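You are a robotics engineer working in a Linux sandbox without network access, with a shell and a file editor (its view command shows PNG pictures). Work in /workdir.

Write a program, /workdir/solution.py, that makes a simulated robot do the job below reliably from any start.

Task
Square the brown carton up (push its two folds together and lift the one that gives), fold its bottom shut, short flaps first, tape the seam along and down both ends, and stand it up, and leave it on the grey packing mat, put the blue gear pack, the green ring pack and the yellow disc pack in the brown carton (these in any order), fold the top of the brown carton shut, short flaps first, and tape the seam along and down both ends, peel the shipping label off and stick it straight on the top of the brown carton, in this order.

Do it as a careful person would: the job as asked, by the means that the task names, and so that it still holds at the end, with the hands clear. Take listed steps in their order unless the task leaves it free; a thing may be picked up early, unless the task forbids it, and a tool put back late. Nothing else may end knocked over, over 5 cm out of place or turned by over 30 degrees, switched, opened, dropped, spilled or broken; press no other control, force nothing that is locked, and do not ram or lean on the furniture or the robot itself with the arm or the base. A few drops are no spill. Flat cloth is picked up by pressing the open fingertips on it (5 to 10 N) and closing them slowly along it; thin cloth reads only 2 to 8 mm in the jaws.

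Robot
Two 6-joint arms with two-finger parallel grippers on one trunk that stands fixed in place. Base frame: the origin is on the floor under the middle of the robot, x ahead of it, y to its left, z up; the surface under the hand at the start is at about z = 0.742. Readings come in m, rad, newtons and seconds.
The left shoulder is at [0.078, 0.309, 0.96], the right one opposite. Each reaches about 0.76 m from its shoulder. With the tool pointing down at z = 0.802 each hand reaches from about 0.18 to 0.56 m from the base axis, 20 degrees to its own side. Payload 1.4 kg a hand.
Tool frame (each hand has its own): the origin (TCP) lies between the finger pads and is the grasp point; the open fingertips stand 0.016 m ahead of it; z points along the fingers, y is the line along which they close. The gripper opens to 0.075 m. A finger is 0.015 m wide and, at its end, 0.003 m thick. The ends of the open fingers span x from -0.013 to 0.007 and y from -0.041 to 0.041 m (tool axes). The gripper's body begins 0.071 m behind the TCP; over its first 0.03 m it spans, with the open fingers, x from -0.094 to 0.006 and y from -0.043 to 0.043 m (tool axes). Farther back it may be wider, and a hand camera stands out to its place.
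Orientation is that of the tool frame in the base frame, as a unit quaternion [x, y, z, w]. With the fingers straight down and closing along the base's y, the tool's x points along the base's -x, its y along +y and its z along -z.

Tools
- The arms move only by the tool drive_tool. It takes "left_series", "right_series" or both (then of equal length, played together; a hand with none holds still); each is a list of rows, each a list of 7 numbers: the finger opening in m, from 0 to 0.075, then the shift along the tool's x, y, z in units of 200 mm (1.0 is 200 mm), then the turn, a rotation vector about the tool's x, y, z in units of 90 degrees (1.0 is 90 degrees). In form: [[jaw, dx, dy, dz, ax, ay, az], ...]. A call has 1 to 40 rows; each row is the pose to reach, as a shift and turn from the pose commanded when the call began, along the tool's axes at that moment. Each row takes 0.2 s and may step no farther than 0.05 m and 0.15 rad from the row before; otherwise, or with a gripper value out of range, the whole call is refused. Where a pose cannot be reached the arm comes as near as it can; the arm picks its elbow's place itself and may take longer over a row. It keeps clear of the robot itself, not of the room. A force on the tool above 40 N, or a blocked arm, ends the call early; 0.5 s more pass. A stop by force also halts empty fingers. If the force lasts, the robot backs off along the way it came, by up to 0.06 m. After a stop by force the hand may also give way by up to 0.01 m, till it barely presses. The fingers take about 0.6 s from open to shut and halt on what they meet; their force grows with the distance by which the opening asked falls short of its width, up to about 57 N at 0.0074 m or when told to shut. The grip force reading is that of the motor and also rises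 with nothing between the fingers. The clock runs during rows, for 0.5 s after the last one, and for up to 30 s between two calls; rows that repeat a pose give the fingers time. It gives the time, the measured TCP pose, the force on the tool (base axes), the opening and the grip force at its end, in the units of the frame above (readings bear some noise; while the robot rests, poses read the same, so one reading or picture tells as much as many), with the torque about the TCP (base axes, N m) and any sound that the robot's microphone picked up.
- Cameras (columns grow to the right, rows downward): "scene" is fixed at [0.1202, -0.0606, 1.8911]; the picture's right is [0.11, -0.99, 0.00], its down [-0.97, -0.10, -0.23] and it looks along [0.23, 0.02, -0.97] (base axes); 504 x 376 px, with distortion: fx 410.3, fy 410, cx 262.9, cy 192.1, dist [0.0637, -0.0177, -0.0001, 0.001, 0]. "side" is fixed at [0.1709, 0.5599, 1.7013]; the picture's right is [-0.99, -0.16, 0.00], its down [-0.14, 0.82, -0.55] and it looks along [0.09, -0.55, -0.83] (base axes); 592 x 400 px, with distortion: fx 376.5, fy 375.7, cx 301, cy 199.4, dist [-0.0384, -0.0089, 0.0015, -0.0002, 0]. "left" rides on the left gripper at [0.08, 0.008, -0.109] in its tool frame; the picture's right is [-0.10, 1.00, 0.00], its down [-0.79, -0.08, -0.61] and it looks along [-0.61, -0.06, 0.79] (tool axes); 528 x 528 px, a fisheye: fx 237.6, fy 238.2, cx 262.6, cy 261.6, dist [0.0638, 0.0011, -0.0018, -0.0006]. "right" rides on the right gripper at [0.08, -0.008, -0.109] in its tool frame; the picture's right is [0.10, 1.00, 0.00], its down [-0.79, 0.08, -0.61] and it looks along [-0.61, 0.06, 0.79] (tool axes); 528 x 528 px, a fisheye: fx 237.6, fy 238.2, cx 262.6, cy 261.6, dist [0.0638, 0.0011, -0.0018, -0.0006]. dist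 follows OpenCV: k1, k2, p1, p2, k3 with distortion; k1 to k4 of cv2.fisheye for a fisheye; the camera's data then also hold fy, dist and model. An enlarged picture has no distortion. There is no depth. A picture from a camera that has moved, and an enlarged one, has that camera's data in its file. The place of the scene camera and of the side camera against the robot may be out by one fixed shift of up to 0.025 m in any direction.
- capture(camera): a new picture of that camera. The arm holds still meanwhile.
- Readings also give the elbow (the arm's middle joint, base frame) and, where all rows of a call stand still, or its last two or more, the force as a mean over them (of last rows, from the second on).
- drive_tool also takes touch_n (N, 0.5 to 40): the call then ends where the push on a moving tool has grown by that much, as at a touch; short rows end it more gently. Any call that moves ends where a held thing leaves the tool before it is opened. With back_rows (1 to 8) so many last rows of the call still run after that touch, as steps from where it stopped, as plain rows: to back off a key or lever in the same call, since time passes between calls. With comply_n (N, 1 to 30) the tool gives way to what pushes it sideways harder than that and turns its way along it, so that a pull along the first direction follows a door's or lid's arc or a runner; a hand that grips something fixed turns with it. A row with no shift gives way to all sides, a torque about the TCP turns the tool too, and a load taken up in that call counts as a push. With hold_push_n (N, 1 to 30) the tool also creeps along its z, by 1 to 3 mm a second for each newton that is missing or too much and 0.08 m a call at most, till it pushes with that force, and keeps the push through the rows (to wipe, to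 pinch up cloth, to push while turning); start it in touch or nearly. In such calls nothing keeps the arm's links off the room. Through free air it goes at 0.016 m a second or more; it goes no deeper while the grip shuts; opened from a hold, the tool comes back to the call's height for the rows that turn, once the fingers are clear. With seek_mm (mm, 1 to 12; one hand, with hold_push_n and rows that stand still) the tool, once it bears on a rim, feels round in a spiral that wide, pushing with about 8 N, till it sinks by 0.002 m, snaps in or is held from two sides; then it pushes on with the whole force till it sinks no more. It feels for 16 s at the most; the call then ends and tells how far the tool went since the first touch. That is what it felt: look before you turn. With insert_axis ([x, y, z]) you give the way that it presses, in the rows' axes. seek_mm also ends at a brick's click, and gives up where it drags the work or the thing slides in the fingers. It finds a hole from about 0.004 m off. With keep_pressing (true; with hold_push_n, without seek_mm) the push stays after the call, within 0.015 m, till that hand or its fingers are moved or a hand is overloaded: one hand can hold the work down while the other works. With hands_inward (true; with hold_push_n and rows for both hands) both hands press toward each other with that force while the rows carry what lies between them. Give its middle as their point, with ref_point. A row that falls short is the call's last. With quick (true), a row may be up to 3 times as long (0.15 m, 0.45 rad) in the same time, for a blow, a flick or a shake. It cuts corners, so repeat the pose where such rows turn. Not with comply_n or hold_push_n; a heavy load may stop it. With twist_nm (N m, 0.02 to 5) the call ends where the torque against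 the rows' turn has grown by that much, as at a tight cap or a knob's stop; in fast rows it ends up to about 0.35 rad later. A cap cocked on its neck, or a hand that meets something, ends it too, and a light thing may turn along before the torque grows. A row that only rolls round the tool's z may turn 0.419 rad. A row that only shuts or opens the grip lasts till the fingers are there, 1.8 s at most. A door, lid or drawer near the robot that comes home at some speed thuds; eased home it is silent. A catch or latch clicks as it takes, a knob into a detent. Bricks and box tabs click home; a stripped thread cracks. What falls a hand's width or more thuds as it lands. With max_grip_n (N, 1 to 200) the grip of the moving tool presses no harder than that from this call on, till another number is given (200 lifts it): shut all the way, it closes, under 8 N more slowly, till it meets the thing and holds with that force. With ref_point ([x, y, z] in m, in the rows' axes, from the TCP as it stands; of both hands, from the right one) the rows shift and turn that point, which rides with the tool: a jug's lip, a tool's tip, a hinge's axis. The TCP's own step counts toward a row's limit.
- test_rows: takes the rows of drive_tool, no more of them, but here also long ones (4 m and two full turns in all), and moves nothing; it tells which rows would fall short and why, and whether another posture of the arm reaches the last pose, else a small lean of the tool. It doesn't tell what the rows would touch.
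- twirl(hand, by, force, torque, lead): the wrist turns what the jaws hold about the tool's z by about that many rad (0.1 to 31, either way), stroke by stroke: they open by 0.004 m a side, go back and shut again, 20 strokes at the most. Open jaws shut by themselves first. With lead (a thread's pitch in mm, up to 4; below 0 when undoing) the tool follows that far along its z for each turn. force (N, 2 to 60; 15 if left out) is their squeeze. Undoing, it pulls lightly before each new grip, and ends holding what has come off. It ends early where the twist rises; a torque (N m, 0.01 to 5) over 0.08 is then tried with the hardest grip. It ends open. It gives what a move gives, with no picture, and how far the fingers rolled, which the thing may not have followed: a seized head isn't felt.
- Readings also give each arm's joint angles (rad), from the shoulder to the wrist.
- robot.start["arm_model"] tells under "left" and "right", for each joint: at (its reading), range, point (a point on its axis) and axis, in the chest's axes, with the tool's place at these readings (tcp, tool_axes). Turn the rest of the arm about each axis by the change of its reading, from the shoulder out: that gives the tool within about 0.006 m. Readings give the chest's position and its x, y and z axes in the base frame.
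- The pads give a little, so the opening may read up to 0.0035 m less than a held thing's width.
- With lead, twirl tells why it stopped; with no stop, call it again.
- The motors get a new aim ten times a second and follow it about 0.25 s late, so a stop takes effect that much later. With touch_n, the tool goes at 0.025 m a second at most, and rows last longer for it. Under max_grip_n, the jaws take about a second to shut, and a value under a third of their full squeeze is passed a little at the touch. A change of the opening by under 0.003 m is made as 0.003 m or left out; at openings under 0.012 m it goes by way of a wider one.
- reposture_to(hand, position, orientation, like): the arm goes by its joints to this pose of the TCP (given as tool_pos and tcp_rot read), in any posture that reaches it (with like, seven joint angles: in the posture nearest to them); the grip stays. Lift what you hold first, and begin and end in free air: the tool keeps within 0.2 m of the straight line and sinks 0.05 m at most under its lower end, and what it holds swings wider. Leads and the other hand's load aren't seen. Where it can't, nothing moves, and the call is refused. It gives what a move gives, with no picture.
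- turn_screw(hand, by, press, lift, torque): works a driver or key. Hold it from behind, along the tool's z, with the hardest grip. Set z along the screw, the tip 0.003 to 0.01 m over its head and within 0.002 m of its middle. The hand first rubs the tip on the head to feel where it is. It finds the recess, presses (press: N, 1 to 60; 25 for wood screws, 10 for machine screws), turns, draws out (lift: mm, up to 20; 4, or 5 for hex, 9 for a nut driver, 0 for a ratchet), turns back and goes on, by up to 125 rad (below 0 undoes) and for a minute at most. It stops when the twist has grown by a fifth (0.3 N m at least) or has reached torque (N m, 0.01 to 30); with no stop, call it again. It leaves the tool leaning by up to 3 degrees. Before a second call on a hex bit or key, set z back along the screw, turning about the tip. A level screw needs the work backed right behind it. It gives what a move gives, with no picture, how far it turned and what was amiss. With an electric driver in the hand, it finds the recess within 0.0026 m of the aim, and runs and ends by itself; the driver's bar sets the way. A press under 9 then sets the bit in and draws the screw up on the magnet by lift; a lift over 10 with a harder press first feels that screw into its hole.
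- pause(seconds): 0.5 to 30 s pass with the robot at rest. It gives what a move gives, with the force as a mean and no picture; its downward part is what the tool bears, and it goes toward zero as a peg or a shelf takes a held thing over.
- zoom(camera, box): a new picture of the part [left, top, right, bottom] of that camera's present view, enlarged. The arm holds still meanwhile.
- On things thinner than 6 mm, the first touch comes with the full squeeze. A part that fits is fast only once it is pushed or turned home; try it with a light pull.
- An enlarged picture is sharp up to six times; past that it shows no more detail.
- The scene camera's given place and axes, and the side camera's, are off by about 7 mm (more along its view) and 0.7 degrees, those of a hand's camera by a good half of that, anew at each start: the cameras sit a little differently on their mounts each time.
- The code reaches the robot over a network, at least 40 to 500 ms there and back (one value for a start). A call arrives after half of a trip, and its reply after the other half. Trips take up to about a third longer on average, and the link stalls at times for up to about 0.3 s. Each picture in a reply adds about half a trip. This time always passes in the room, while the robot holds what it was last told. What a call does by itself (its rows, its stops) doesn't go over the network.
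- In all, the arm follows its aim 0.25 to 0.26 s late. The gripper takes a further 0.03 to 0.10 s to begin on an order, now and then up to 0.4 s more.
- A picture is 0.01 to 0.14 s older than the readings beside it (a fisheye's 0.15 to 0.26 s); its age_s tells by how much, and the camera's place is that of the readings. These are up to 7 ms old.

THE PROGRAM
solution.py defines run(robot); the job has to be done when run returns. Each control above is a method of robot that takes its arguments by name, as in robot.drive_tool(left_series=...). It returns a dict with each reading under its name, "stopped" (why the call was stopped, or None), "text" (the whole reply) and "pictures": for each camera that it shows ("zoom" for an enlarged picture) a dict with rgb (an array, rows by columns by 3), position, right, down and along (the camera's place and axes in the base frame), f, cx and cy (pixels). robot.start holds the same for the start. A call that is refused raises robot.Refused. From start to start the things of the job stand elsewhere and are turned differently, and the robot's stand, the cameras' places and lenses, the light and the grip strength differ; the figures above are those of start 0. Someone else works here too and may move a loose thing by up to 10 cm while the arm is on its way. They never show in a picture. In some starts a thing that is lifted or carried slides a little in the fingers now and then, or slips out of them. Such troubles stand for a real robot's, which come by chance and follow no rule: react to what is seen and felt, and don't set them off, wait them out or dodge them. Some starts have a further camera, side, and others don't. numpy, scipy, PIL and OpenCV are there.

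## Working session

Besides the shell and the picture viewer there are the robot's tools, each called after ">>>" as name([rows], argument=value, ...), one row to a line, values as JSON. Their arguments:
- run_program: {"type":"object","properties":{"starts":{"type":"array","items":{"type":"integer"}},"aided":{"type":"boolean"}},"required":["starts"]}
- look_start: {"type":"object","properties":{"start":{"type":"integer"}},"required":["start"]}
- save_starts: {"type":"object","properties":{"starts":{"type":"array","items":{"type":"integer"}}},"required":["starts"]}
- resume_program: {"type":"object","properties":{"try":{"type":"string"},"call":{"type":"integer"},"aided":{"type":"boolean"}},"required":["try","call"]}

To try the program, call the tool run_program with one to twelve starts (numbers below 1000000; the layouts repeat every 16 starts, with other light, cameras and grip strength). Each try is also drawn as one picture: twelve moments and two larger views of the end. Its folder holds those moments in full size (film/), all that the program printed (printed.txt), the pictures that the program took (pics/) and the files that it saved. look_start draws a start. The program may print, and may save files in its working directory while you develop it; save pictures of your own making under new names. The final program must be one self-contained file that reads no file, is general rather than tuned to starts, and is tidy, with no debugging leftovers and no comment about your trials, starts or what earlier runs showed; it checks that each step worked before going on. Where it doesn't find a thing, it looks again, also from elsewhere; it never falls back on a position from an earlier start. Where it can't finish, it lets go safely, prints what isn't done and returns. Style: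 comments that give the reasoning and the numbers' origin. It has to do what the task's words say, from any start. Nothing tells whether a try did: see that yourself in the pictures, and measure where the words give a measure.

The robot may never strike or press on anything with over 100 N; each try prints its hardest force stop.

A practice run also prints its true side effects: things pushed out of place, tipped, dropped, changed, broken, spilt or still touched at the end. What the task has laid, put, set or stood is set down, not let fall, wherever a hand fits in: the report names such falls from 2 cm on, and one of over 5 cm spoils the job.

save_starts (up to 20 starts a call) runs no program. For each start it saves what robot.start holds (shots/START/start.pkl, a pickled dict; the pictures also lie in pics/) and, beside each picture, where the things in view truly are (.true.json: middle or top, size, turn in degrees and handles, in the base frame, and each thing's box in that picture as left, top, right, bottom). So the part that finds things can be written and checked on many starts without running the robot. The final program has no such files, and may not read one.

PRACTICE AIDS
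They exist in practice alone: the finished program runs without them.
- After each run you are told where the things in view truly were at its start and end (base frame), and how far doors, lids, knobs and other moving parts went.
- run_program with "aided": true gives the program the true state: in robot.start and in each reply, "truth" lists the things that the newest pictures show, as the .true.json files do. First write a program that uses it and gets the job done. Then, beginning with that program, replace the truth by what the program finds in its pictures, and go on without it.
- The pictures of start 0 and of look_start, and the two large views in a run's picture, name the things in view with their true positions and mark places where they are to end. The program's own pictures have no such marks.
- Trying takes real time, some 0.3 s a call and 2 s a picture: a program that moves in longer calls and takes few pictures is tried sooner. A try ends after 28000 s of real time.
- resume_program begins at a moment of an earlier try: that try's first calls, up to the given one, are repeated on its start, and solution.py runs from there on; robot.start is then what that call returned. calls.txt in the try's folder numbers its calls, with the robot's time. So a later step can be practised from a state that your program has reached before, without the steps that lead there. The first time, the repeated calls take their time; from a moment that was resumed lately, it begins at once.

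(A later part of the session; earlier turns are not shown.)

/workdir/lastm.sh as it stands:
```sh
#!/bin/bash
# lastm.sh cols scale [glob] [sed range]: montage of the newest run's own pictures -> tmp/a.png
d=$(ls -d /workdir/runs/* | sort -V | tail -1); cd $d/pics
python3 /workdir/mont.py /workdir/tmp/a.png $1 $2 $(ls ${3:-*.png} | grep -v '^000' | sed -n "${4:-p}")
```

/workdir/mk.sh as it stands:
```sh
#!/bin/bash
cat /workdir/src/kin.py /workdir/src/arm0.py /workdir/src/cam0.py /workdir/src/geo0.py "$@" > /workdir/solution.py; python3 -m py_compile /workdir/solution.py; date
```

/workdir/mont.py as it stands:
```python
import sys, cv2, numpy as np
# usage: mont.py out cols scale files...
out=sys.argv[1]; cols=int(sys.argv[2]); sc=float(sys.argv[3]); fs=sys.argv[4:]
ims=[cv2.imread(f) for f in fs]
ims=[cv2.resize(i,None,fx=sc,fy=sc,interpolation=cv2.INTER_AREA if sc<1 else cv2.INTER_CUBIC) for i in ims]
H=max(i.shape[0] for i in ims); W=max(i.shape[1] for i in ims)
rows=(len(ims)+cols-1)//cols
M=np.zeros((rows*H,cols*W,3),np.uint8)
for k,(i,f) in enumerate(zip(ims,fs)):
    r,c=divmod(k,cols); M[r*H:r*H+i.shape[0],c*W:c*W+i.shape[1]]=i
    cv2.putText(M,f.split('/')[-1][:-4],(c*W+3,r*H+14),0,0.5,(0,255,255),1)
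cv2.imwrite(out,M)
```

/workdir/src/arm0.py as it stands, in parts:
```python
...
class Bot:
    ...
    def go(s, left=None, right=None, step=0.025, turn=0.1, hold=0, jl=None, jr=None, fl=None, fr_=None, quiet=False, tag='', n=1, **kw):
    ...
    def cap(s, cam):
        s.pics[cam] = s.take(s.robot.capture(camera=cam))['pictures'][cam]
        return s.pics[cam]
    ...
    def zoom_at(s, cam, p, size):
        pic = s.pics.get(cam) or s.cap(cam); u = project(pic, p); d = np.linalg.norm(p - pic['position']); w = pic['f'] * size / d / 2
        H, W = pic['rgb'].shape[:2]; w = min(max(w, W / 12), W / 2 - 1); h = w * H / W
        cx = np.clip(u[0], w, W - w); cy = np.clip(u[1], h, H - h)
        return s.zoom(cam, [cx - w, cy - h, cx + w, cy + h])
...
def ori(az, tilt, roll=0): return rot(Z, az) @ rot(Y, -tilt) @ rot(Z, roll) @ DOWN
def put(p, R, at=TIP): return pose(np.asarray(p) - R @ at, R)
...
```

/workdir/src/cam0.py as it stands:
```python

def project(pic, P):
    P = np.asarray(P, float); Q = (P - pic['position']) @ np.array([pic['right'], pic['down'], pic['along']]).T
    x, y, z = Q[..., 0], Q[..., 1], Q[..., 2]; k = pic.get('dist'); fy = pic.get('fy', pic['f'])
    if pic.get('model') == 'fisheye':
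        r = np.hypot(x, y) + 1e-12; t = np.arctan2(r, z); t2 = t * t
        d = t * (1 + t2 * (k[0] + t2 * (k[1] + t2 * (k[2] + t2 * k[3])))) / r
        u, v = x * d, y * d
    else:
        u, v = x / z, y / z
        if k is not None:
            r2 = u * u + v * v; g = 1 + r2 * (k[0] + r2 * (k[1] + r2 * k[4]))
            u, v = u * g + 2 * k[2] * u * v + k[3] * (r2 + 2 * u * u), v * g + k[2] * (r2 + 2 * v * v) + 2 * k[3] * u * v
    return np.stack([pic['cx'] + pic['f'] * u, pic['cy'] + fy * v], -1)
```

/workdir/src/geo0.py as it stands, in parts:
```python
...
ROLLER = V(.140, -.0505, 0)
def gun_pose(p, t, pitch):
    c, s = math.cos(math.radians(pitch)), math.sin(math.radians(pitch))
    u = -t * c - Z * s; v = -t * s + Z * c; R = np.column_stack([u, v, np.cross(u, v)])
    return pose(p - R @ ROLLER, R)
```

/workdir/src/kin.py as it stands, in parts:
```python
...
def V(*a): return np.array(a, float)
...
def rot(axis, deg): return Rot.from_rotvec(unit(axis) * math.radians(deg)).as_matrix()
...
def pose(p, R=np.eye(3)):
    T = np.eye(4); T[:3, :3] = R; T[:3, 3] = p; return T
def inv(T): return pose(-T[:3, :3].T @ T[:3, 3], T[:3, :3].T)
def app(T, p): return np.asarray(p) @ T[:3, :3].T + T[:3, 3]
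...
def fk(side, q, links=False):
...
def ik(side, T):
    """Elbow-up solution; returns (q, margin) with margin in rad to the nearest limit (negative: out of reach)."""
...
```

>>> run_program(starts=[0], aided=true)

```text
start 0: the program ran to its end; ended at 27 s after 20 calls; force stops 0; side effects: pk gun is still touched; picture: runs/029_start0/film.png
truly, at the start (base frame, m): brown carton middle [0.372, -0.163, 0.744], turned -104.0 degrees; grey packing mat top [0.385, -0.25, 0.742], turned -90.0 degrees; blue gear pack middle [0.348, 0.047, 0.754], turned -89.0 degrees; brown carton inside top [0.328, -0.152, 0.82], turned -104.0 degrees; green ring pack middle [0.223, 0.098, 0.755], turned -176.0 degrees; yellow disc pack middle [0.422, 0.076, 0.754], turned -21.0 degrees; shipping label middle [0.505, 0.128, 0.815], turned -121.0 degrees; brown carton back wall middle [0.335, -0.309, 0.753], turned to 178.0 degrees (shut 90.0, open 0.0); brown carton back bottom flap middle [0.249, -0.287, 0.753], turned to 0.0 degrees (shut 90.0, open 0.0); brown carton front bottom flap middle [0.285, -0.141, 0.744], turned to 0.0 degrees (shut 90.0, open 0.0); brown carton left wall middle [0.38, -0.129, 0.75], turned to 2.0 degrees (shut 90.0, open 0.0); brown carton left bottom flap middle [0.298, -0.108, 0.75], turned to 0.0 degrees (shut 90.0, open 0.0); brown carton back top flap middle [0.421, -0.33, 0.753], turned to 0.0 degrees (shut 90.0, open 0.0); brown carton front top flap middle [0.458, -0.185, 0.744], turned to 0.0 degrees (shut 90.0, open 0.0); brown carton left top flap middle [0.463, -0.15, 0.75], turned to 0.0 degrees (shut 90.0, open 0.0); red tape gun middle [0.369, -0.591, 0.769], turned 10.0 degrees
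truly, at the end (base frame, m): brown carton middle [0.372, -0.163, 0.744], turned -104.0 degrees; grey packing mat top [0.385, -0.25, 0.742], turned -90.0 degrees; blue gear pack middle [0.348, 0.047, 0.754], turned -89.0 degrees; brown carton inside top [0.328, -0.152, 0.82], turned -104.0 degrees; green ring pack middle [0.223, 0.098, 0.755], turned -176.0 degrees; yellow disc pack middle [0.422, 0.076, 0.754], turned -21.0 degrees; shipping label middle [0.505, 0.128, 0.815], turned -121.0 degrees; red tape gun middle [0.417, -0.276, 0.956], turned -101.0 degrees; brown carton front top flap middle [0.458, -0.185, 0.744], turned to 0.0 degrees (shut 90.0, open 0.0); brown carton back top flap middle [0.421, -0.33, 0.753], turned to 0.0 degrees (shut 90.0, open 0.0); brown carton left top flap middle [0.463, -0.15, 0.75], turned to 0.0 degrees (shut 90.0, open 0.0); brown carton back wall middle [0.335, -0.309, 0.753], turned to 178.0 degrees (shut 90.0, open 0.0); brown carton left wall middle [0.38, -0.129, 0.75], turned to 2.0 degrees (shut 90.0, open 0.0); brown carton front bottom flap middle [0.285, -0.141, 0.744], turned to 0.0 degrees (shut 90.0, open 0.0); brown carton back bottom flap middle [0.249, -0.287, 0.753], turned to 0.0 degrees (shut 90.0, open 0.0); brown carton left bottom flap middle [0.298, -0.108, 0.75], turned to 0.0 degrees (shut 90.0, open 0.0)
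truly, parts that move: brown carton back wall turns from 90 (shut) to 0 (open) degrees: 178 at the start, 178 to 178 on the way, 178 at the end; brown carton back bottom flap turns from 90 (shut) to 0 (open) degrees: 0 at the start, 0 to 0 on the way, 0 at the end; brown carton front bottom flap turns from 90 (shut) to 0 (open) degrees: 0 at the start, 0 to 0 on the way, 0 at the end; brown carton left wall turns from 90 (shut) to 0 (open) degrees: 2 at the start, 2 to 2 on the way, 2 at the end; brown carton left bottom flap turns from 90 (shut) to 0 (open) degrees: 0 at the start, 0 to 0 on the way, 0 at the end; brown carton back top flap turns from 90 (shut) to 0 (open) degrees: 0 at the start, 0 to 0 on the way, 0 at the end; brown carton front top flap turns from 90 (shut) to 0 (open) degrees: 0 at the start, 0 to 0 on the way, 0 at the end; brown carton left top flap turns from 90 (shut) to 0 (open) degrees: 0 at the start, 0 to 0 on the way, 0 at the end
{'name': 'brown carton', 'centre': [0.372, -0.163, 0.744], 'size': [0.22, 0.101, 0.004], 'yaw': -104.0, 'tilt': 0, 'foot_top_z': [0.742, 0.745]}
t4.6  r [0.321 -0.617 0.826] e [-3 -1 -0] [-1 1 0] push [1 0 -0] F [-0 -1 1] g59.9
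t6.7  r [0.321 -0.617 0.768] e [-4 -1 1] [-0 1 0] push [1 0 -1] F [-2 -1 2] g59.9
   servo right [ 1.7 -2.4  1.3] [ 3.1  3.  -2.7]
t11.8  r [0.330 -0.622 0.768] e [2 -9 4] [-2 -1 -1] push [-0 1 0] F [2 -2 2] g21.8
t14.4  r [0.322 -0.615 0.879] e [-3 1 -8] [1 1 0] push [0 -0 2] F [0 0 -5] g21.8
[-0.16  0.19 -0.06]
t15.9  r [0.323 -0.620 0.865] e [-2 -4 -2] [-0 1 -0] push [1 0 0] F [1 0 -2] g21.8
[-0.09  0.26 -0.03]
[-1.0379  0.4079  1.4253  1.2467  1.4075  1.9342] [ 0.4556 -0.2847  2.677  -0.6456  2.1074 -0.4396]
t26.2  r [0.422 -0.235 0.994] e [-1 0 -5] [0 1 0] push [-1 0 1] F [3 1 -4] g21.8
[0.25 0.   0.04]
```

```bash
cd /workdir && ./lastm.sh 4 0.8
```

```text
(no output)
```

View /workdir/tmp/a.png

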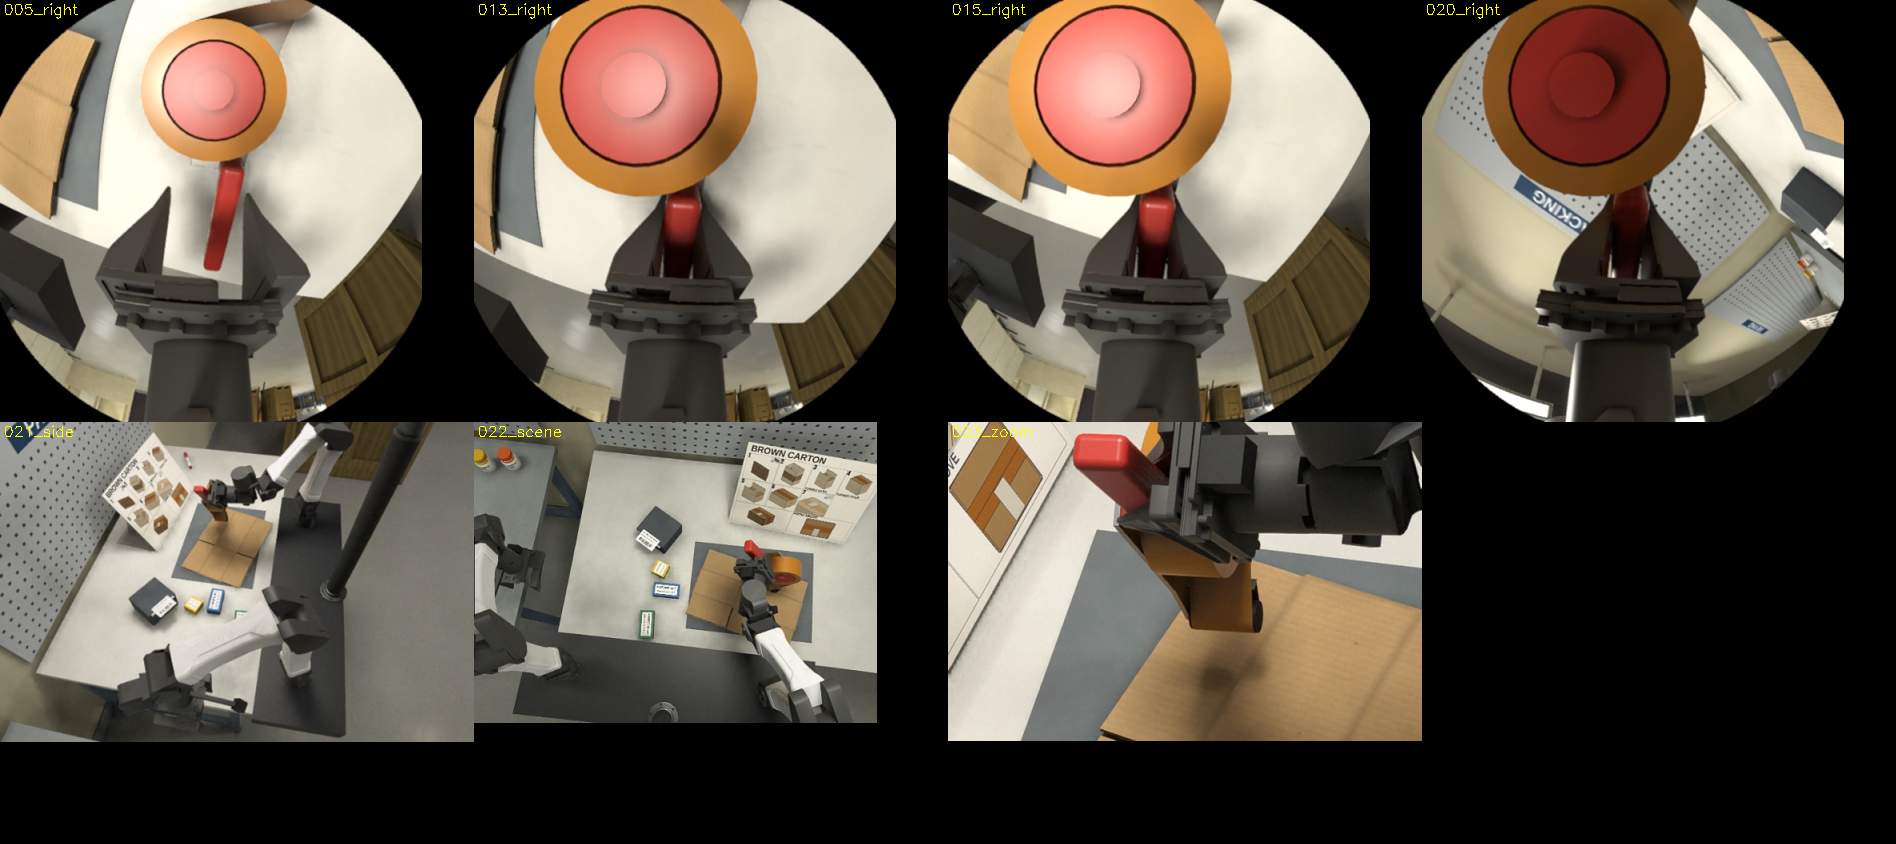

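```bash
cd /workdir && cat >> src/geo0.py <<'E'
def glide(b, h, T, n=8, **kw):
    qa, qb = ik(h, b.des[h])[0], ik(h, T)[0]
    return b.go(**{h: [fk(h, qa + (qb - qa) * u) for u in np.linspace(0, 1, n + 1)[1:]]}, **kw)
E
cat > exp/e20.py <<'E'

def run(robot):
    b = Bot(robot); Tg=b.mem['Tg']; b.mass['right']=(0.37,app(inv(Tg),V(0.01,0,0))); b.at['right']=app(inv(Tg),ROLLER)
    p=V(0.42,-0.30,0.753+0.012)
    H=lambda p,ph: gun_pose(p,Y,ph)@Tg
    glide(b,'left',put(V(0.42,0.0,0.93),ori(-50,55,0)))
    b.go(left=put(V(0.52,-0.10,0.82),ori(-60,55,-10)))
    b.cap('left')
    def see(s=0.16):
        r=app(b.T['right'],b.at['right']); print('   roller',r,b.M['right']); b.zoom_at('left',r,s); 
    see()
    b.go(right=H(p+Z*0.01,60),hold=1)
    b.go(right=H(p,60),step=0.003,hold=1)
    b.go(right=H(p-Z*0.005,60),fr_=V(0,0,-5),step=0.003,hold=3); see()
    for k in range(1,4):
        b.go(right=H(p-Z*0.005+Y*0.025*k,60),step=0.005,hold=1); see()
    b.cap('right');b.zoom_at('side',p+Z*0.05,0.35)
E
./mk.sh exp/e20.py
```

```text
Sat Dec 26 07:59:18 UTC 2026
```

>>> resume_program(try="029_start0", call=20, aided=true)

```text
start 0: the program ran to its end; ended at 45 s after 17 calls; force stops 0; side effects: pk gun is still touched; picture: runs/030_start0/film.png
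truly, at the start (base frame, m): brown carton middle [0.372, -0.163, 0.744], turned -104.0 degrees; grey packing mat top [0.385, -0.25, 0.742], turned -90.0 degrees; blue gear pack middle [0.348, 0.047, 0.754], turned -89.0 degrees; brown carton inside top [0.328, -0.152, 0.82], turned -104.0 degrees; green ring pack middle [0.223, 0.098, 0.755], turned -176.0 degrees; yellow disc pack middle [0.422, 0.076, 0.754], turned -21.0 degrees; shipping label middle [0.505, 0.128, 0.815], turned -121.0 degrees; brown carton back wall middle [0.335, -0.309, 0.753], turned to 178.0 degrees (shut 90.0, open 0.0); brown carton back bottom flap middle [0.249, -0.287, 0.753], turned to 0.0 degrees (shut 90.0, open 0.0); brown carton front bottom flap middle [0.285, -0.141, 0.744], turned to 0.0 degrees (shut 90.0, open 0.0); brown carton left wall middle [0.38, -0.129, 0.75], turned to 2.0 degrees (shut 90.0, open 0.0); brown carton left bottom flap middle [0.298, -0.108, 0.75], turned to 0.0 degrees (shut 90.0, open 0.0); brown carton back top flap middle [0.421, -0.33, 0.753], turned to 0.0 degrees (shut 90.0, open 0.0); brown carton front top flap middle [0.458, -0.185, 0.744], turned to 0.0 degrees (shut 90.0, open 0.0); brown carton left top flap middle [0.463, -0.15, 0.75], turned to 0.0 degrees (shut 90.0, open 0.0); red tape gun middle [0.369, -0.591, 0.769], turned 10.0 degrees
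truly, at the end (base frame, m): brown carton middle [0.371, -0.163, 0.744], turned -104.0 degrees; grey packing mat top [0.385, -0.25, 0.742], turned -90.0 degrees; blue gear pack middle [0.348, 0.047, 0.754], turned -89.0 degrees; brown carton inside top [0.328, -0.153, 0.821], turned -104.0 degrees; green ring pack middle [0.223, 0.098, 0.755], turned -176.0 degrees; yellow disc pack middle [0.422, 0.076, 0.754], turned -21.0 degrees; shipping label middle [0.505, 0.128, 0.815], turned -121.0 degrees; red tape gun middle [0.417, -0.212, 0.909], turned -100.0 degrees; brown carton left top flap middle [0.462, -0.15, 0.75], turned to -0.0 degrees (shut 90.0, open 0.0); brown carton front top flap middle [0.457, -0.185, 0.744], turned to 0.1 degrees (shut 90.0, open 0.0); brown carton left wall middle [0.379, -0.129, 0.75], turned to 2.0 degrees (shut 90.0, open 0.0); label feeder middle [0.556, 0.097, 0.777], turned -121.0 degrees; brown carton left bottom flap middle [0.297, -0.109, 0.75], turned to -0.0 degrees (shut 90.0, open 0.0); brown carton back top flap middle [0.421, -0.33, 0.752], turned to 0.5 degrees (shut 90.0, open 0.0); brown carton front bottom flap middle [0.285, -0.142, 0.744], turned to 0.0 degrees (shut 90.0, open 0.0); brown carton back wall middle [0.335, -0.309, 0.753], turned to 178.0 degrees (shut 90.0, open 0.0)
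truly, parts that move: brown carton back wall turns from 90 (shut) to 0 (open) degrees: 178 at the start, 178 to 178 on the way, 178 at the end; brown carton back bottom flap turns from 90 (shut) to 0 (open) degrees: 0 at the start, 0 to 0 on the way, 0 at the end; brown carton front bottom flap turns from 90 (shut) to 0 (open) degrees: 0 at the start, 0 to 0 on the way, 0 at the end; brown carton left wall turns from 90 (shut) to 0 (open) degrees: 2 at the start, 2 to 2 on the way, 2 at the end; brown carton left bottom flap turns from 90 (shut) to 0 (open) degrees: 0 at the start, 0 to 0 on the way, -0 at the end; brown carton back top flap turns from 90 (shut) to 0 (open) degrees: 0 at the start, 0 to 0.5 on the way, 0.5 at the end; brown carton front top flap turns from 90 (shut) to 0 (open) degrees: 0 at the start, 0 to 0.1 on the way, 0.1 at the end; brown carton left top flap turns from 90 (shut) to 0 (open) degrees: 0 at the start, 0 to 0 on the way, -0 at the end
resumed 26.7 0.007957284023892838 /workdir/runs/029_start0/state.pkl 26.2
t32.2  l [0.409 0.012 0.938] e [-2 2 -1] [0 1 0] push [1 -1 -1] F [-0 0 2] g75.1
t34.5  l [0.512 -0.088 0.832] e [-1 1 3] [-0 -0 0] push [1 -1 -1] F [-5 3 1] g75.1
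   roller [ 0.416  -0.2996  0.8152] [ 0.26 -0.03  0.04]
t35.9  r [0.421 -0.236 0.953] e [-1 -1 -1] [-1 0 -0] push [1 -0 -1] F [0 -0 -1] g21.8
t37.5  r [0.424 -0.235 0.949] e [2 0 4] [-0 -1 -0] push [0 -0 -2] F [1 0 1] g21.8
t39.1  r [0.424 -0.236 0.946] e [2 -1 7] [-0 -2 -0] push [2 -1 -8] F [1 -0 5] g21.8
   roller [ 0.4262 -0.302   0.7673] [-0.26  0.07  0.01]
t41.0  r [0.423 -0.217 0.942] e [1 -6 3] [-2 0 -1] push [-1 2 -5] F [-2 -2 4] g21.8
   roller [ 0.4193 -0.2876  0.7651] [-0.46 -0.06  0.07]
t42.9  r [0.421 -0.193 0.941] e [-1 -7 1] [-2 0 -1] push [0 1 -6] F [-2 -3 3] g21.8
   roller [ 0.4162 -0.2647  0.764 ] [-0.52 -0.08  0.05]
t44.9  r [0.420 -0.168 0.939] e [-2 -7 -1] [-3 1 -1] push [1 1 -7] F [-1 -3 2] g21.8
   roller [ 0.4146 -0.241   0.7628] [-0.5  -0.06  0.07]
```

```bash
cd /workdir && ./lastm.sh 5 0.7
```

```text
(no output)
```

View /workdir/tmp/a.png

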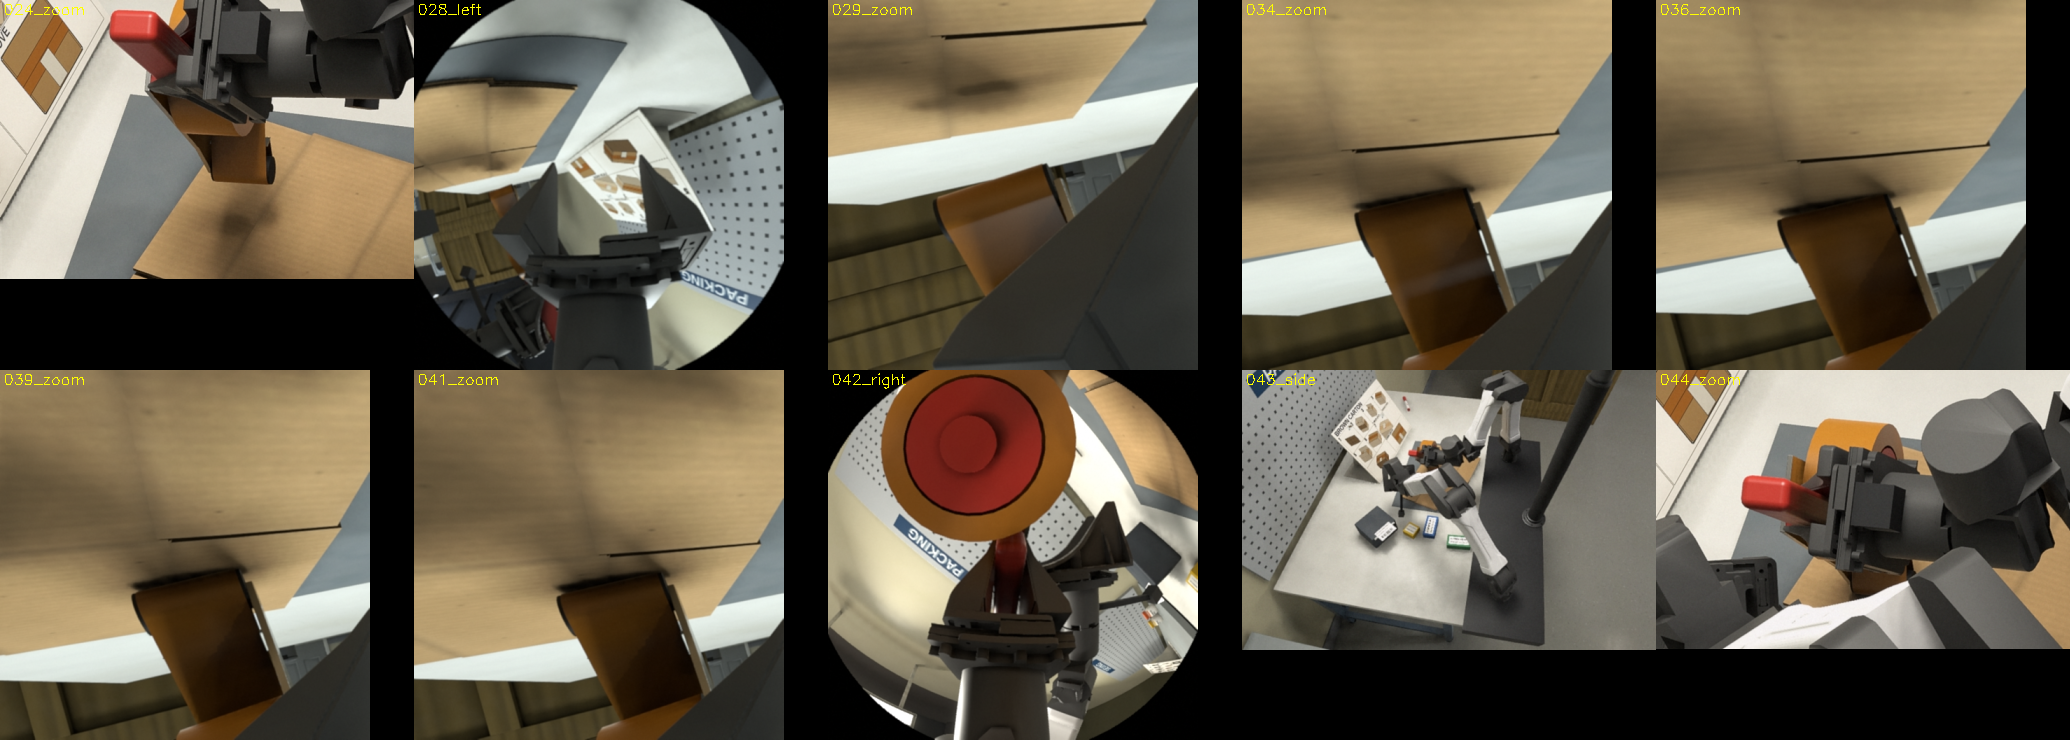

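```bash
cd /workdir && cat > exp/e20.py <<'E'

def run(robot):
    b = Bot(robot); Tg=b.mem['Tg']
    p=V(0.42,-0.225,0.753+0.012)
    H=lambda p,ph: gun_pose(p,Y,ph)@Tg
    def see(s=0.16):
        r=app(b.T['right'],b.at['right']); print('   roller',r,b.M['right']); b.zoom_at('left',r,s); b.zoom_at('scene',r,0.4)
    b.cap('left'); b.cap('scene'); see()
    b.go(right=H(p+Z*0.02,60),fr_=V(0,0,0),step=0.005,hold=2); see()
    b.go(right=H(p+Z*0.05,60),step=0.005,hold=2); see(0.22)
E
./mk.sh exp/e20.py
```

```text
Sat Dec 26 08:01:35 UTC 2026
```

>>> resume_program(try="030_start0", call=37, aided=true)

```text
start 0: the program ran to its end; ended at 51 s after 10 calls; force stops 0; side effects: pk gun is still touched; picture: runs/031_start0/film.png
truly, at the start (base frame, m): brown carton middle [0.372, -0.163, 0.744], turned -104.0 degrees; grey packing mat top [0.385, -0.25, 0.742], turned -90.0 degrees; blue gear pack middle [0.348, 0.047, 0.754], turned -89.0 degrees; brown carton inside top [0.328, -0.152, 0.82], turned -104.0 degrees; green ring pack middle [0.223, 0.098, 0.755], turned -176.0 degrees; yellow disc pack middle [0.422, 0.076, 0.754], turned -21.0 degrees; shipping label middle [0.505, 0.128, 0.815], turned -121.0 degrees; brown carton back wall middle [0.335, -0.309, 0.753], turned to 178.0 degrees (shut 90.0, open 0.0); brown carton back bottom flap middle [0.249, -0.287, 0.753], turned to 0.0 degrees (shut 90.0, open 0.0); brown carton front bottom flap middle [0.285, -0.141, 0.744], turned to 0.0 degrees (shut 90.0, open 0.0); brown carton left wall middle [0.38, -0.129, 0.75], turned to 2.0 degrees (shut 90.0, open 0.0); brown carton left bottom flap middle [0.298, -0.108, 0.75], turned to 0.0 degrees (shut 90.0, open 0.0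); brown carton back top flap middle [0.421, -0.33, 0.753], turned to 0.0 degrees (shut 90.0, open 0.0); brown carton front top flap middle [0.458, -0.185, 0.744], turned to 0.0 degrees (shut 90.0, open 0.0); brown carton left top flap middle [0.463, -0.15, 0.75], turned to 0.0 degrees (shut 90.0, open 0.0); red tape gun middle [0.369, -0.591, 0.769], turned 10.0 degrees
truly, at the end (base frame, m): brown carton middle [0.371, -0.163, 0.744], turned -104.0 degrees; grey packing mat top [0.385, -0.25, 0.742], turned -90.0 degrees; blue gear pack middle [0.348, 0.047, 0.754], turned -89.0 degrees; brown carton inside top [0.328, -0.153, 0.82], turned -104.0 degrees; green ring pack middle [0.223, 0.098, 0.755], turned -176.0 degrees; yellow disc pack middle [0.422, 0.076, 0.754], turned -21.0 degrees; shipping label middle [0.505, 0.128, 0.815], turned -121.0 degrees; red tape gun middle [0.415, -0.205, 0.954], turned -100.0 degrees; brown carton left top flap middle [0.462, -0.15, 0.75], turned to -0.0 degrees (shut 90.0, open 0.0); brown carton front top flap middle [0.457, -0.185, 0.744], turned to 0.1 degrees (shut 90.0, open 0.0); brown carton left wall middle [0.379, -0.129, 0.75], turned to 2.0 degrees (shut 90.0, open 0.0); label feeder middle [0.556, 0.097, 0.777], turned -121.0 degrees; brown carton left bottom flap middle [0.297, -0.109, 0.75], turned to -0.0 degrees (shut 90.0, open 0.0); brown carton front bottom flap middle [0.285, -0.142, 0.744], turned to 0.0 degrees (shut 90.0, open 0.0); brown carton back top flap middle [0.421, -0.33, 0.753], turned to 0.5 degrees (shut 90.0, open 0.0); brown carton back wall middle [0.335, -0.309, 0.753], turned to 178.0 degrees (shut 90.0, open 0.0)
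truly, parts that move: brown carton back wall turns from 90 (shut) to 0 (open) degrees: 178 at the start, 178 to 178 on the way, 178 at the end; brown carton back bottom flap turns from 90 (shut) to 0 (open) degrees: 0 at the start, 0 to 0 on the way, 0 at the end; brown carton front bottom flap turns from 90 (shut) to 0 (open) degrees: 0 at the start, 0 to 0 on the way, 0 at the end; brown carton left wall turns from 90 (shut) to 0 (open) degrees: 2 at the start, 2 to 2 on the way, 2 at the end; brown carton left bottom flap turns from 90 (shut) to 0 (open) degrees: 0 at the start, 0 to 0 on the way, -0 at the end; brown carton back top flap turns from 90 (shut) to 0 (open) degrees: 0 at the start, 0 to 0.5 on the way, 0.5 at the end; brown carton front top flap turns from 90 (shut) to 0 (open) degrees: 0 at the start, 0 to 0.1 on the way, 0.1 at the end; brown carton left top flap turns from 90 (shut) to 0 (open) degrees: 0 at the start, 0 to 0 on the way, -0 at the end
resumed 45.4 0.007919630963250043 /workdir/runs/030_start0/state.pkl 44.9
   roller [ 0.4149 -0.2409  0.763 ] [-0.51 -0.08  0.13]
t48.0  r [0.420 -0.164 0.962] e [-3 -4 -2] [1 -0 -2] push [2 -1 -1] F [1 -1 -7] g21.8
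   roller [ 0.4158 -0.2267  0.782 ] [ 0.22 -0.12 -0.04]
t50.4  r [0.420 -0.163 0.990] e [-2 -3 -4] [0 0 -2] push [2 -1 -1] F [0 0 -6] g21.8
   roller [ 0.4156 -0.2269  0.8104] [ 0.25 -0.12 -0.02]
```

```bash
cd /workdir && ./lastm.sh 3 0.8 '*zoom.png' '2,$p'
```

```text
(no output)
```

View /workdir/tmp/a.png

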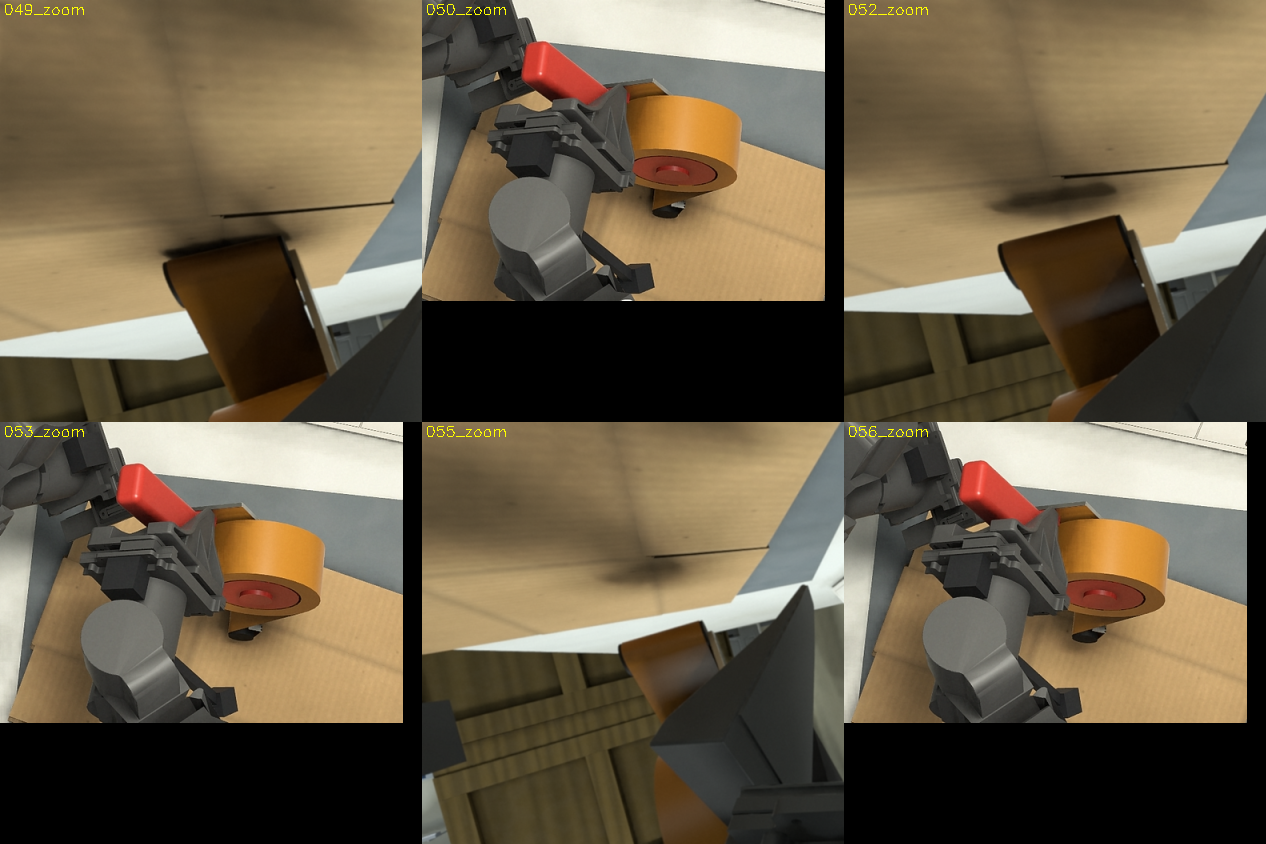

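```bash
cd /workdir && cat > exp/e20.py <<'E'

def run(robot):
    b = Bot(robot); Tg=pose(V(-.045,-.017,0))@pose(V(0,0,0),rot(Y,-5))@pose(V(.045,.017,0))@b.mem['Tg']; b.mem['Tg']=Tg
    b.mass['right']=(0.4,app(inv(Tg),V(0.01,0,0))); b.at['right']=app(inv(Tg),ROLLER)
    H=lambda p,ph: gun_pose(p,Y,ph)@Tg
    def see(s=0.16,l=1):
        r=app(b.T['right'],b.at['right']); print('   roller',r,b.M['right'], b.truth['red tape gun'])
        if l: b.zoom_at('left',r,s)
        else: b.zoom_at('scene',r,0.3)
    b.cap('left'); b.cap('scene')
    p=V(0.40,-0.32,0.765)
    for ph,F in ((60,6),(60,15),(90,10),(30,8)):
        b.go(right=H(p+Z*0.02,ph),hold=1,quiet=True)
        b.go(right=H(p-Z*0.003,ph),fr_=V(0,0,-F),step=0.004,hold=6); see()
        b.go(right=H(p-Z*0.003+Y*0.05,ph),step=0.005,hold=1)
        b.go(right=H(p+Z*0.02+Y*0.05,ph),fr_=V(0,0,0),step=0.005,hold=1); see(l=0)
E
./mk.sh exp/e20.py
```

```text
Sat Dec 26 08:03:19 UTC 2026
```

>>> resume_program(try="031_start0", call=47, aided=true)

```text
start 0: the program ran to its end; ended at 90 s after 26 calls; force stops 0; side effects: pk gun is still touched; picture: runs/032_start0/film.png
truly, at the start (base frame, m): brown carton middle [0.372, -0.163, 0.744], turned -104.0 degrees; grey packing mat top [0.385, -0.25, 0.742], turned -90.0 degrees; blue gear pack middle [0.348, 0.047, 0.754], turned -89.0 degrees; brown carton inside top [0.328, -0.152, 0.82], turned -104.0 degrees; green ring pack middle [0.223, 0.098, 0.755], turned -176.0 degrees; yellow disc pack middle [0.422, 0.076, 0.754], turned -21.0 degrees; shipping label middle [0.505, 0.128, 0.815], turned -121.0 degrees; brown carton back wall middle [0.335, -0.309, 0.753], turned to 178.0 degrees (shut 90.0, open 0.0); brown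 carton back bottom flap middle [0.249, -0.287, 0.753], turned to 0.0 degrees (shut 90.0, open 0.0); brown carton front bottom flap middle [0.285, -0.141, 0.744], turned to 0.0 degrees (shut 90.0, open 0.0); brown carton left wall middle [0.38, -0.129, 0.75], turned to 2.0 degrees (shut 90.0, open 0.0); brown carton left bottom flap middle [0.298, -0.108, 0.75], turned to 0.0 degrees (shut 90.0, open 0.0); brown carton back top flap middle [0.421, -0.33, 0.753], turned to 0.0 degrees (shut 90.0, open 0.0); brown carton front top flap middle [0.458, -0.185, 0.744], turned to 0.0 degrees (shut 90.0, open 0.0); brown carton left top flap middle [0.463, -0.15, 0.75], turned to 0.0 degrees (shut 90.0, open 0.0); red tape gun middle [0.369, -0.591, 0.769], turned 10.0 degrees
truly, at the end (base frame, m): brown carton middle [0.371, -0.163, 0.744], turned -104.0 degrees; grey packing mat top [0.385, -0.25, 0.742], turned -90.0 degrees; blue gear pack middle [0.348, 0.047, 0.754], turned -89.0 degrees; brown carton inside top [0.328, -0.153, 0.82], turned -104.0 degrees; green ring pack middle [0.223, 0.098, 0.755], turned -176.0 degrees; yellow disc pack middle [0.422, 0.076, 0.754], turned -21.0 degrees; shipping label middle [0.505, 0.128, 0.815], turned -121.0 degrees; red tape gun middle [0.392, -0.175, 0.886], turned -104.0 degrees; brown carton left top flap middle [0.462, -0.15, 0.75], turned to -0.0 degrees (shut 90.0, open 0.0); brown carton left wall middle [0.379, -0.129, 0.75], turned to 2.0 degrees (shut 90.0, open 0.0); brown carton front top flap middle [0.457, -0.185, 0.744], turned to 0.1 degrees (shut 90.0, open 0.0); brown carton left bottom flap middle [0.297, -0.109, 0.75], turned to -0.0 degrees (shut 90.0, open 0.0); label feeder middle [0.556, 0.097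, 0.777], turned -121.0 degrees; brown carton back wall middle [0.335, -0.309, 0.753], turned to 178.0 degrees (shut 90.0, open 0.0); brown carton back top flap middle [0.421, -0.33, 0.753], turned to 0.3 degrees (shut 90.0, open 0.0); brown carton back bottom flap middle [0.249, -0.288, 0.753], turned to 0.0 degrees (shut 90.0, open 0.0)
truly, parts that move: brown carton back wall turns from 90 (shut) to 0 (open) degrees: 178 at the start, 178 to 178 on the way, 178 at the end; brown carton back bottom flap turns from 90 (shut) to 0 (open) degrees: 0 at the start, 0 to 0 on the way, 0 at the end; brown carton front bottom flap turns from 90 (shut) to 0 (open) degrees: 0 at the start, 0 to 0 on the way, 0 at the end; brown carton left wall turns from 90 (shut) to 0 (open) degrees: 2 at the start, 2 to 2 on the way, 2 at the end; brown carton left bottom flap turns from 90 (shut) to 0 (open) degrees: 0 at the start, 0 to 0 on the way, -0 at the end; brown carton back top flap turns from 90 (shut) to 0 (open) degrees: 0 at the start, 0 to 0.5 on the way, 0.3 at the end; brown carton front top flap turns from 90 (shut) to 0 (open) degrees: 0 at the start, 0 to 0.1 on the way, 0.1 at the end; brown carton left top flap turns from 90 (shut) to 0 (open) degrees: 0 at the start, 0 to 0 on the way, -0 at the end
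[-1 -2 -2] [1 -0 -1] push [-0 -0 0] F [1 -0 -6] g21.8
   roller [ 0.3988 -0.2693  0.7822] [ 0.24 -0.15  0.01] {'name': 'red tape gun', 'centre': [0.393, -0.249, 0.927], 'size': [0.307, 0.125, 0.058], 'yaw': -108.0, 'tilt': 81, 'foot_top_z': [0.763, 1.091], 'handles': [[0.41, -0.183, 0.993]]}
t64.8  r [0.400 -0.256 0.935] e [-3 -0 -7] [-2 2 1] push [-1 1 -14] F [0 0 14] g22.0
   roller [ 0.3934 -0.3276  0.7583] [-1.07  0.62 -0.05] {'name': 'red tape gun', 'centre': [0.392, -0.298, 0.906], 'size': [0.307, 0.125, 0.058], 'yaw': -108.0, 'tilt': 78, 'foot_top_z': [0.744, 1.067], 'handles': [[0.41, -0.227, 0.967]]}
t67.7  r [0.386 -0.227 0.912] e [-17 -22 -29] [-10 8 -1] push [-1 2 -13] F [-0 -3 9] g22.0
t69.5  r [0.400 -0.208 0.960] e [-3 -2 -4] [1 0 -1] push [1 -1 -0] F [1 -1 -7] g22.0
   roller [ 0.3951 -0.2703  0.7805] [ 0.24 -0.14  0.01] {'name': 'red tape gun', 'centre': [0.39, -0.249, 0.926], 'size': [0.307, 0.125, 0.058], 'yaw': -110.0, 'tilt': 79, 'foot_top_z': [0.762, 1.09], 'handles': [[0.409, -0.183, 0.991]]}
t74.6  r [0.406 -0.357 0.960] e [4 -3 10] [-0 -2 -0] push [7 1 -19] F [-1 0 12] g21.8
   roller [ 0.4104 -0.324   0.7722] [0.45 0.71 0.02] {'name': 'red tape gun', 'centre': [0.398, -0.371, 0.907], 'size': [0.307, 0.125, 0.058], 'yaw': -174.0, 'tilt': 79, 'foot_top_z': [0.75, 1.065], 'handles': [[0.417, -0.351, 0.998]]}
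t77.5  r [0.405 -0.315 0.963] e [2 -11 14] [-3 -2 -2] push [7 2 -19] F [1 -3 10] g21.8
t79.3  r [0.401 -0.309 0.971] e [-1 -5 -2] [0 -0 -2] push [-3 0 4] F [0 -1 -8] g21.8
   roller [ 0.3999 -0.2752  0.7832] [ 0.08 -0.18 -0.01] {'name': 'red tape gun', 'centre': [0.386, -0.329, 0.915], 'size': [0.307, 0.125, 0.058], 'yaw': -171.0, 'tilt': 76, 'foot_top_z': [0.756, 1.074], 'handles': [[0.411, -0.308, 1.005]]}
t85.4  r [0.401 -0.172 0.882] e [-1 2 -3] [3 -0 0] push [1 -1 -6] F [-4 -1 5] g21.8
   roller [ 0.4002 -0.3117  0.7523] [-0.41  0.14  0.08] {'name': 'red tape gun', 'centre': [0.394, -0.217, 0.873], 'size': [0.307, 0.125, 0.058], 'yaw': -103.0, 'tilt': 83, 'foot_top_z': [0.747, 0.999], 'handles': [[0.413, -0.127, 0.899]]}
t88.4  r [0.401 -0.130 0.877] e [-2 -5 -7] [2 0 -1] push [0 1 -4] F [-2 -5 3] g21.8
t90.2  r [0.399 -0.130 0.893] e [-4 -5 -15] [-1 2 -1] push [2 1 3] F [-1 -2 -10] g21.8
   roller [ 0.3907 -0.2771  0.7725] [ 0.29 -0.17  0.15] {'name': 'red tape gun', 'centre': [0.392, -0.175, 0.886], 'size': [0.307, 0.125, 0.058], 'yaw': -104.0, 'tilt': 82, 'foot_top_z': [0.768, 1.004], 'handles': [[0.412, -0.084, 0.905]]}
```

```bash
cd /workdir && ./lastm.sh 4 0.8 '*zoom.png' '2,$p'
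```

```text
(no output)
```

View /workdir/tmp/a.png

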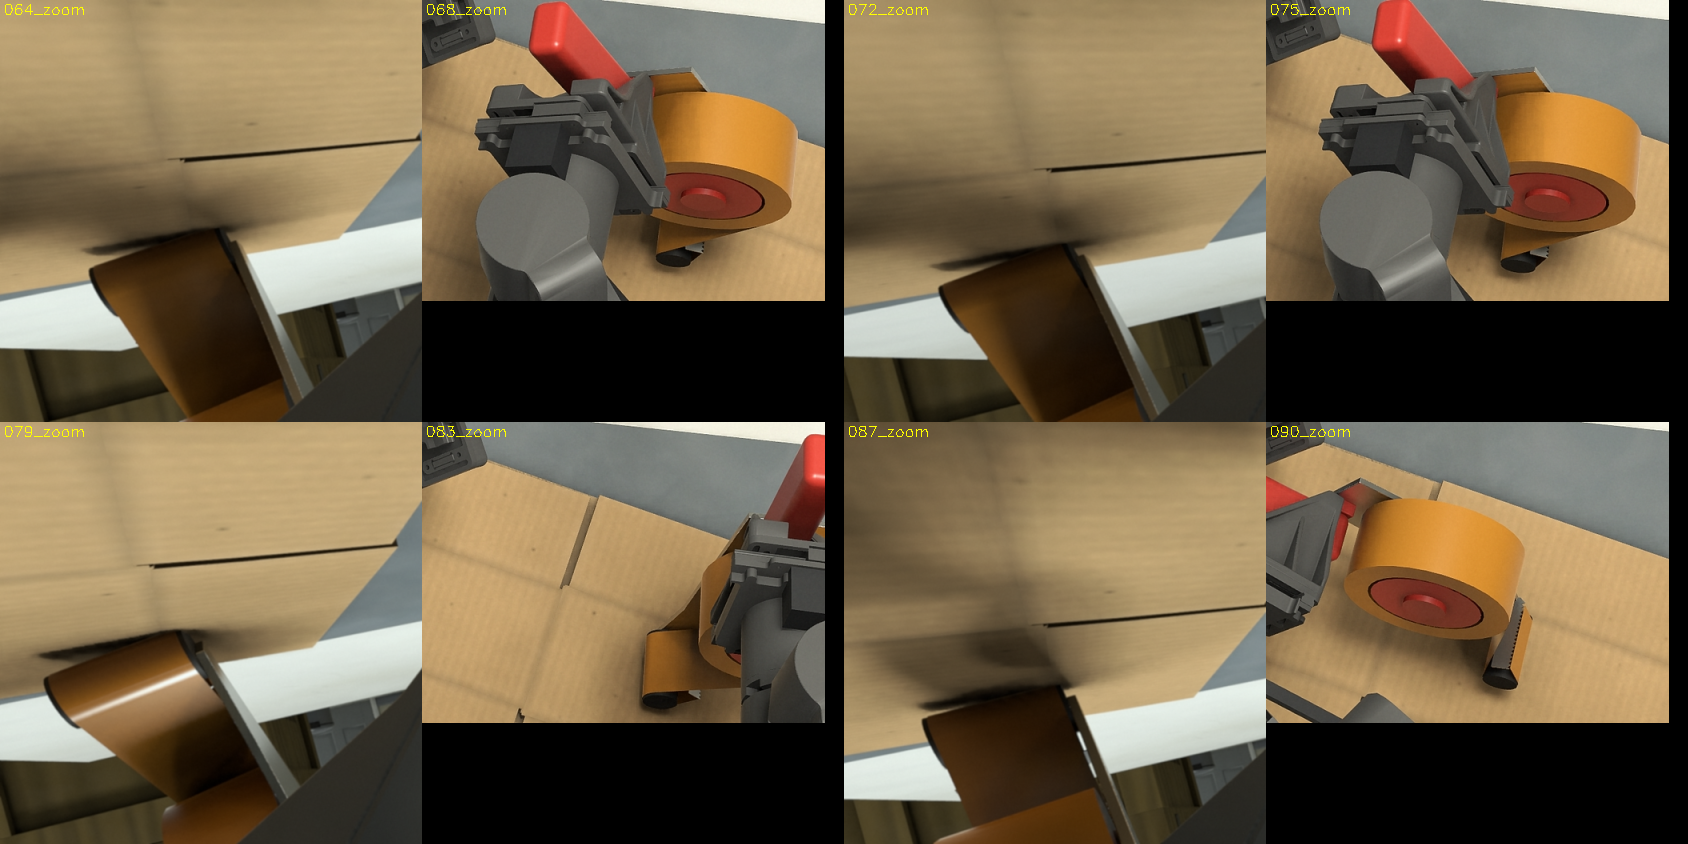

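```bash
cd /workdir && sed -i 's/rot(Y,-5)/rot(Y,5)/; s/, b.truth\[.red tape gun.\])/, b.truth["red tape gun"]["tilt"])/' exp/e20.py && sed -i 's/((60,6),(60,15),(90,10),(30,8))/((60,5),(60,12),(90,8),(30,6))/' exp/e20.py && ./mk.sh exp/e20.py
```

```text
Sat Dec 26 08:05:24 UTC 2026
```

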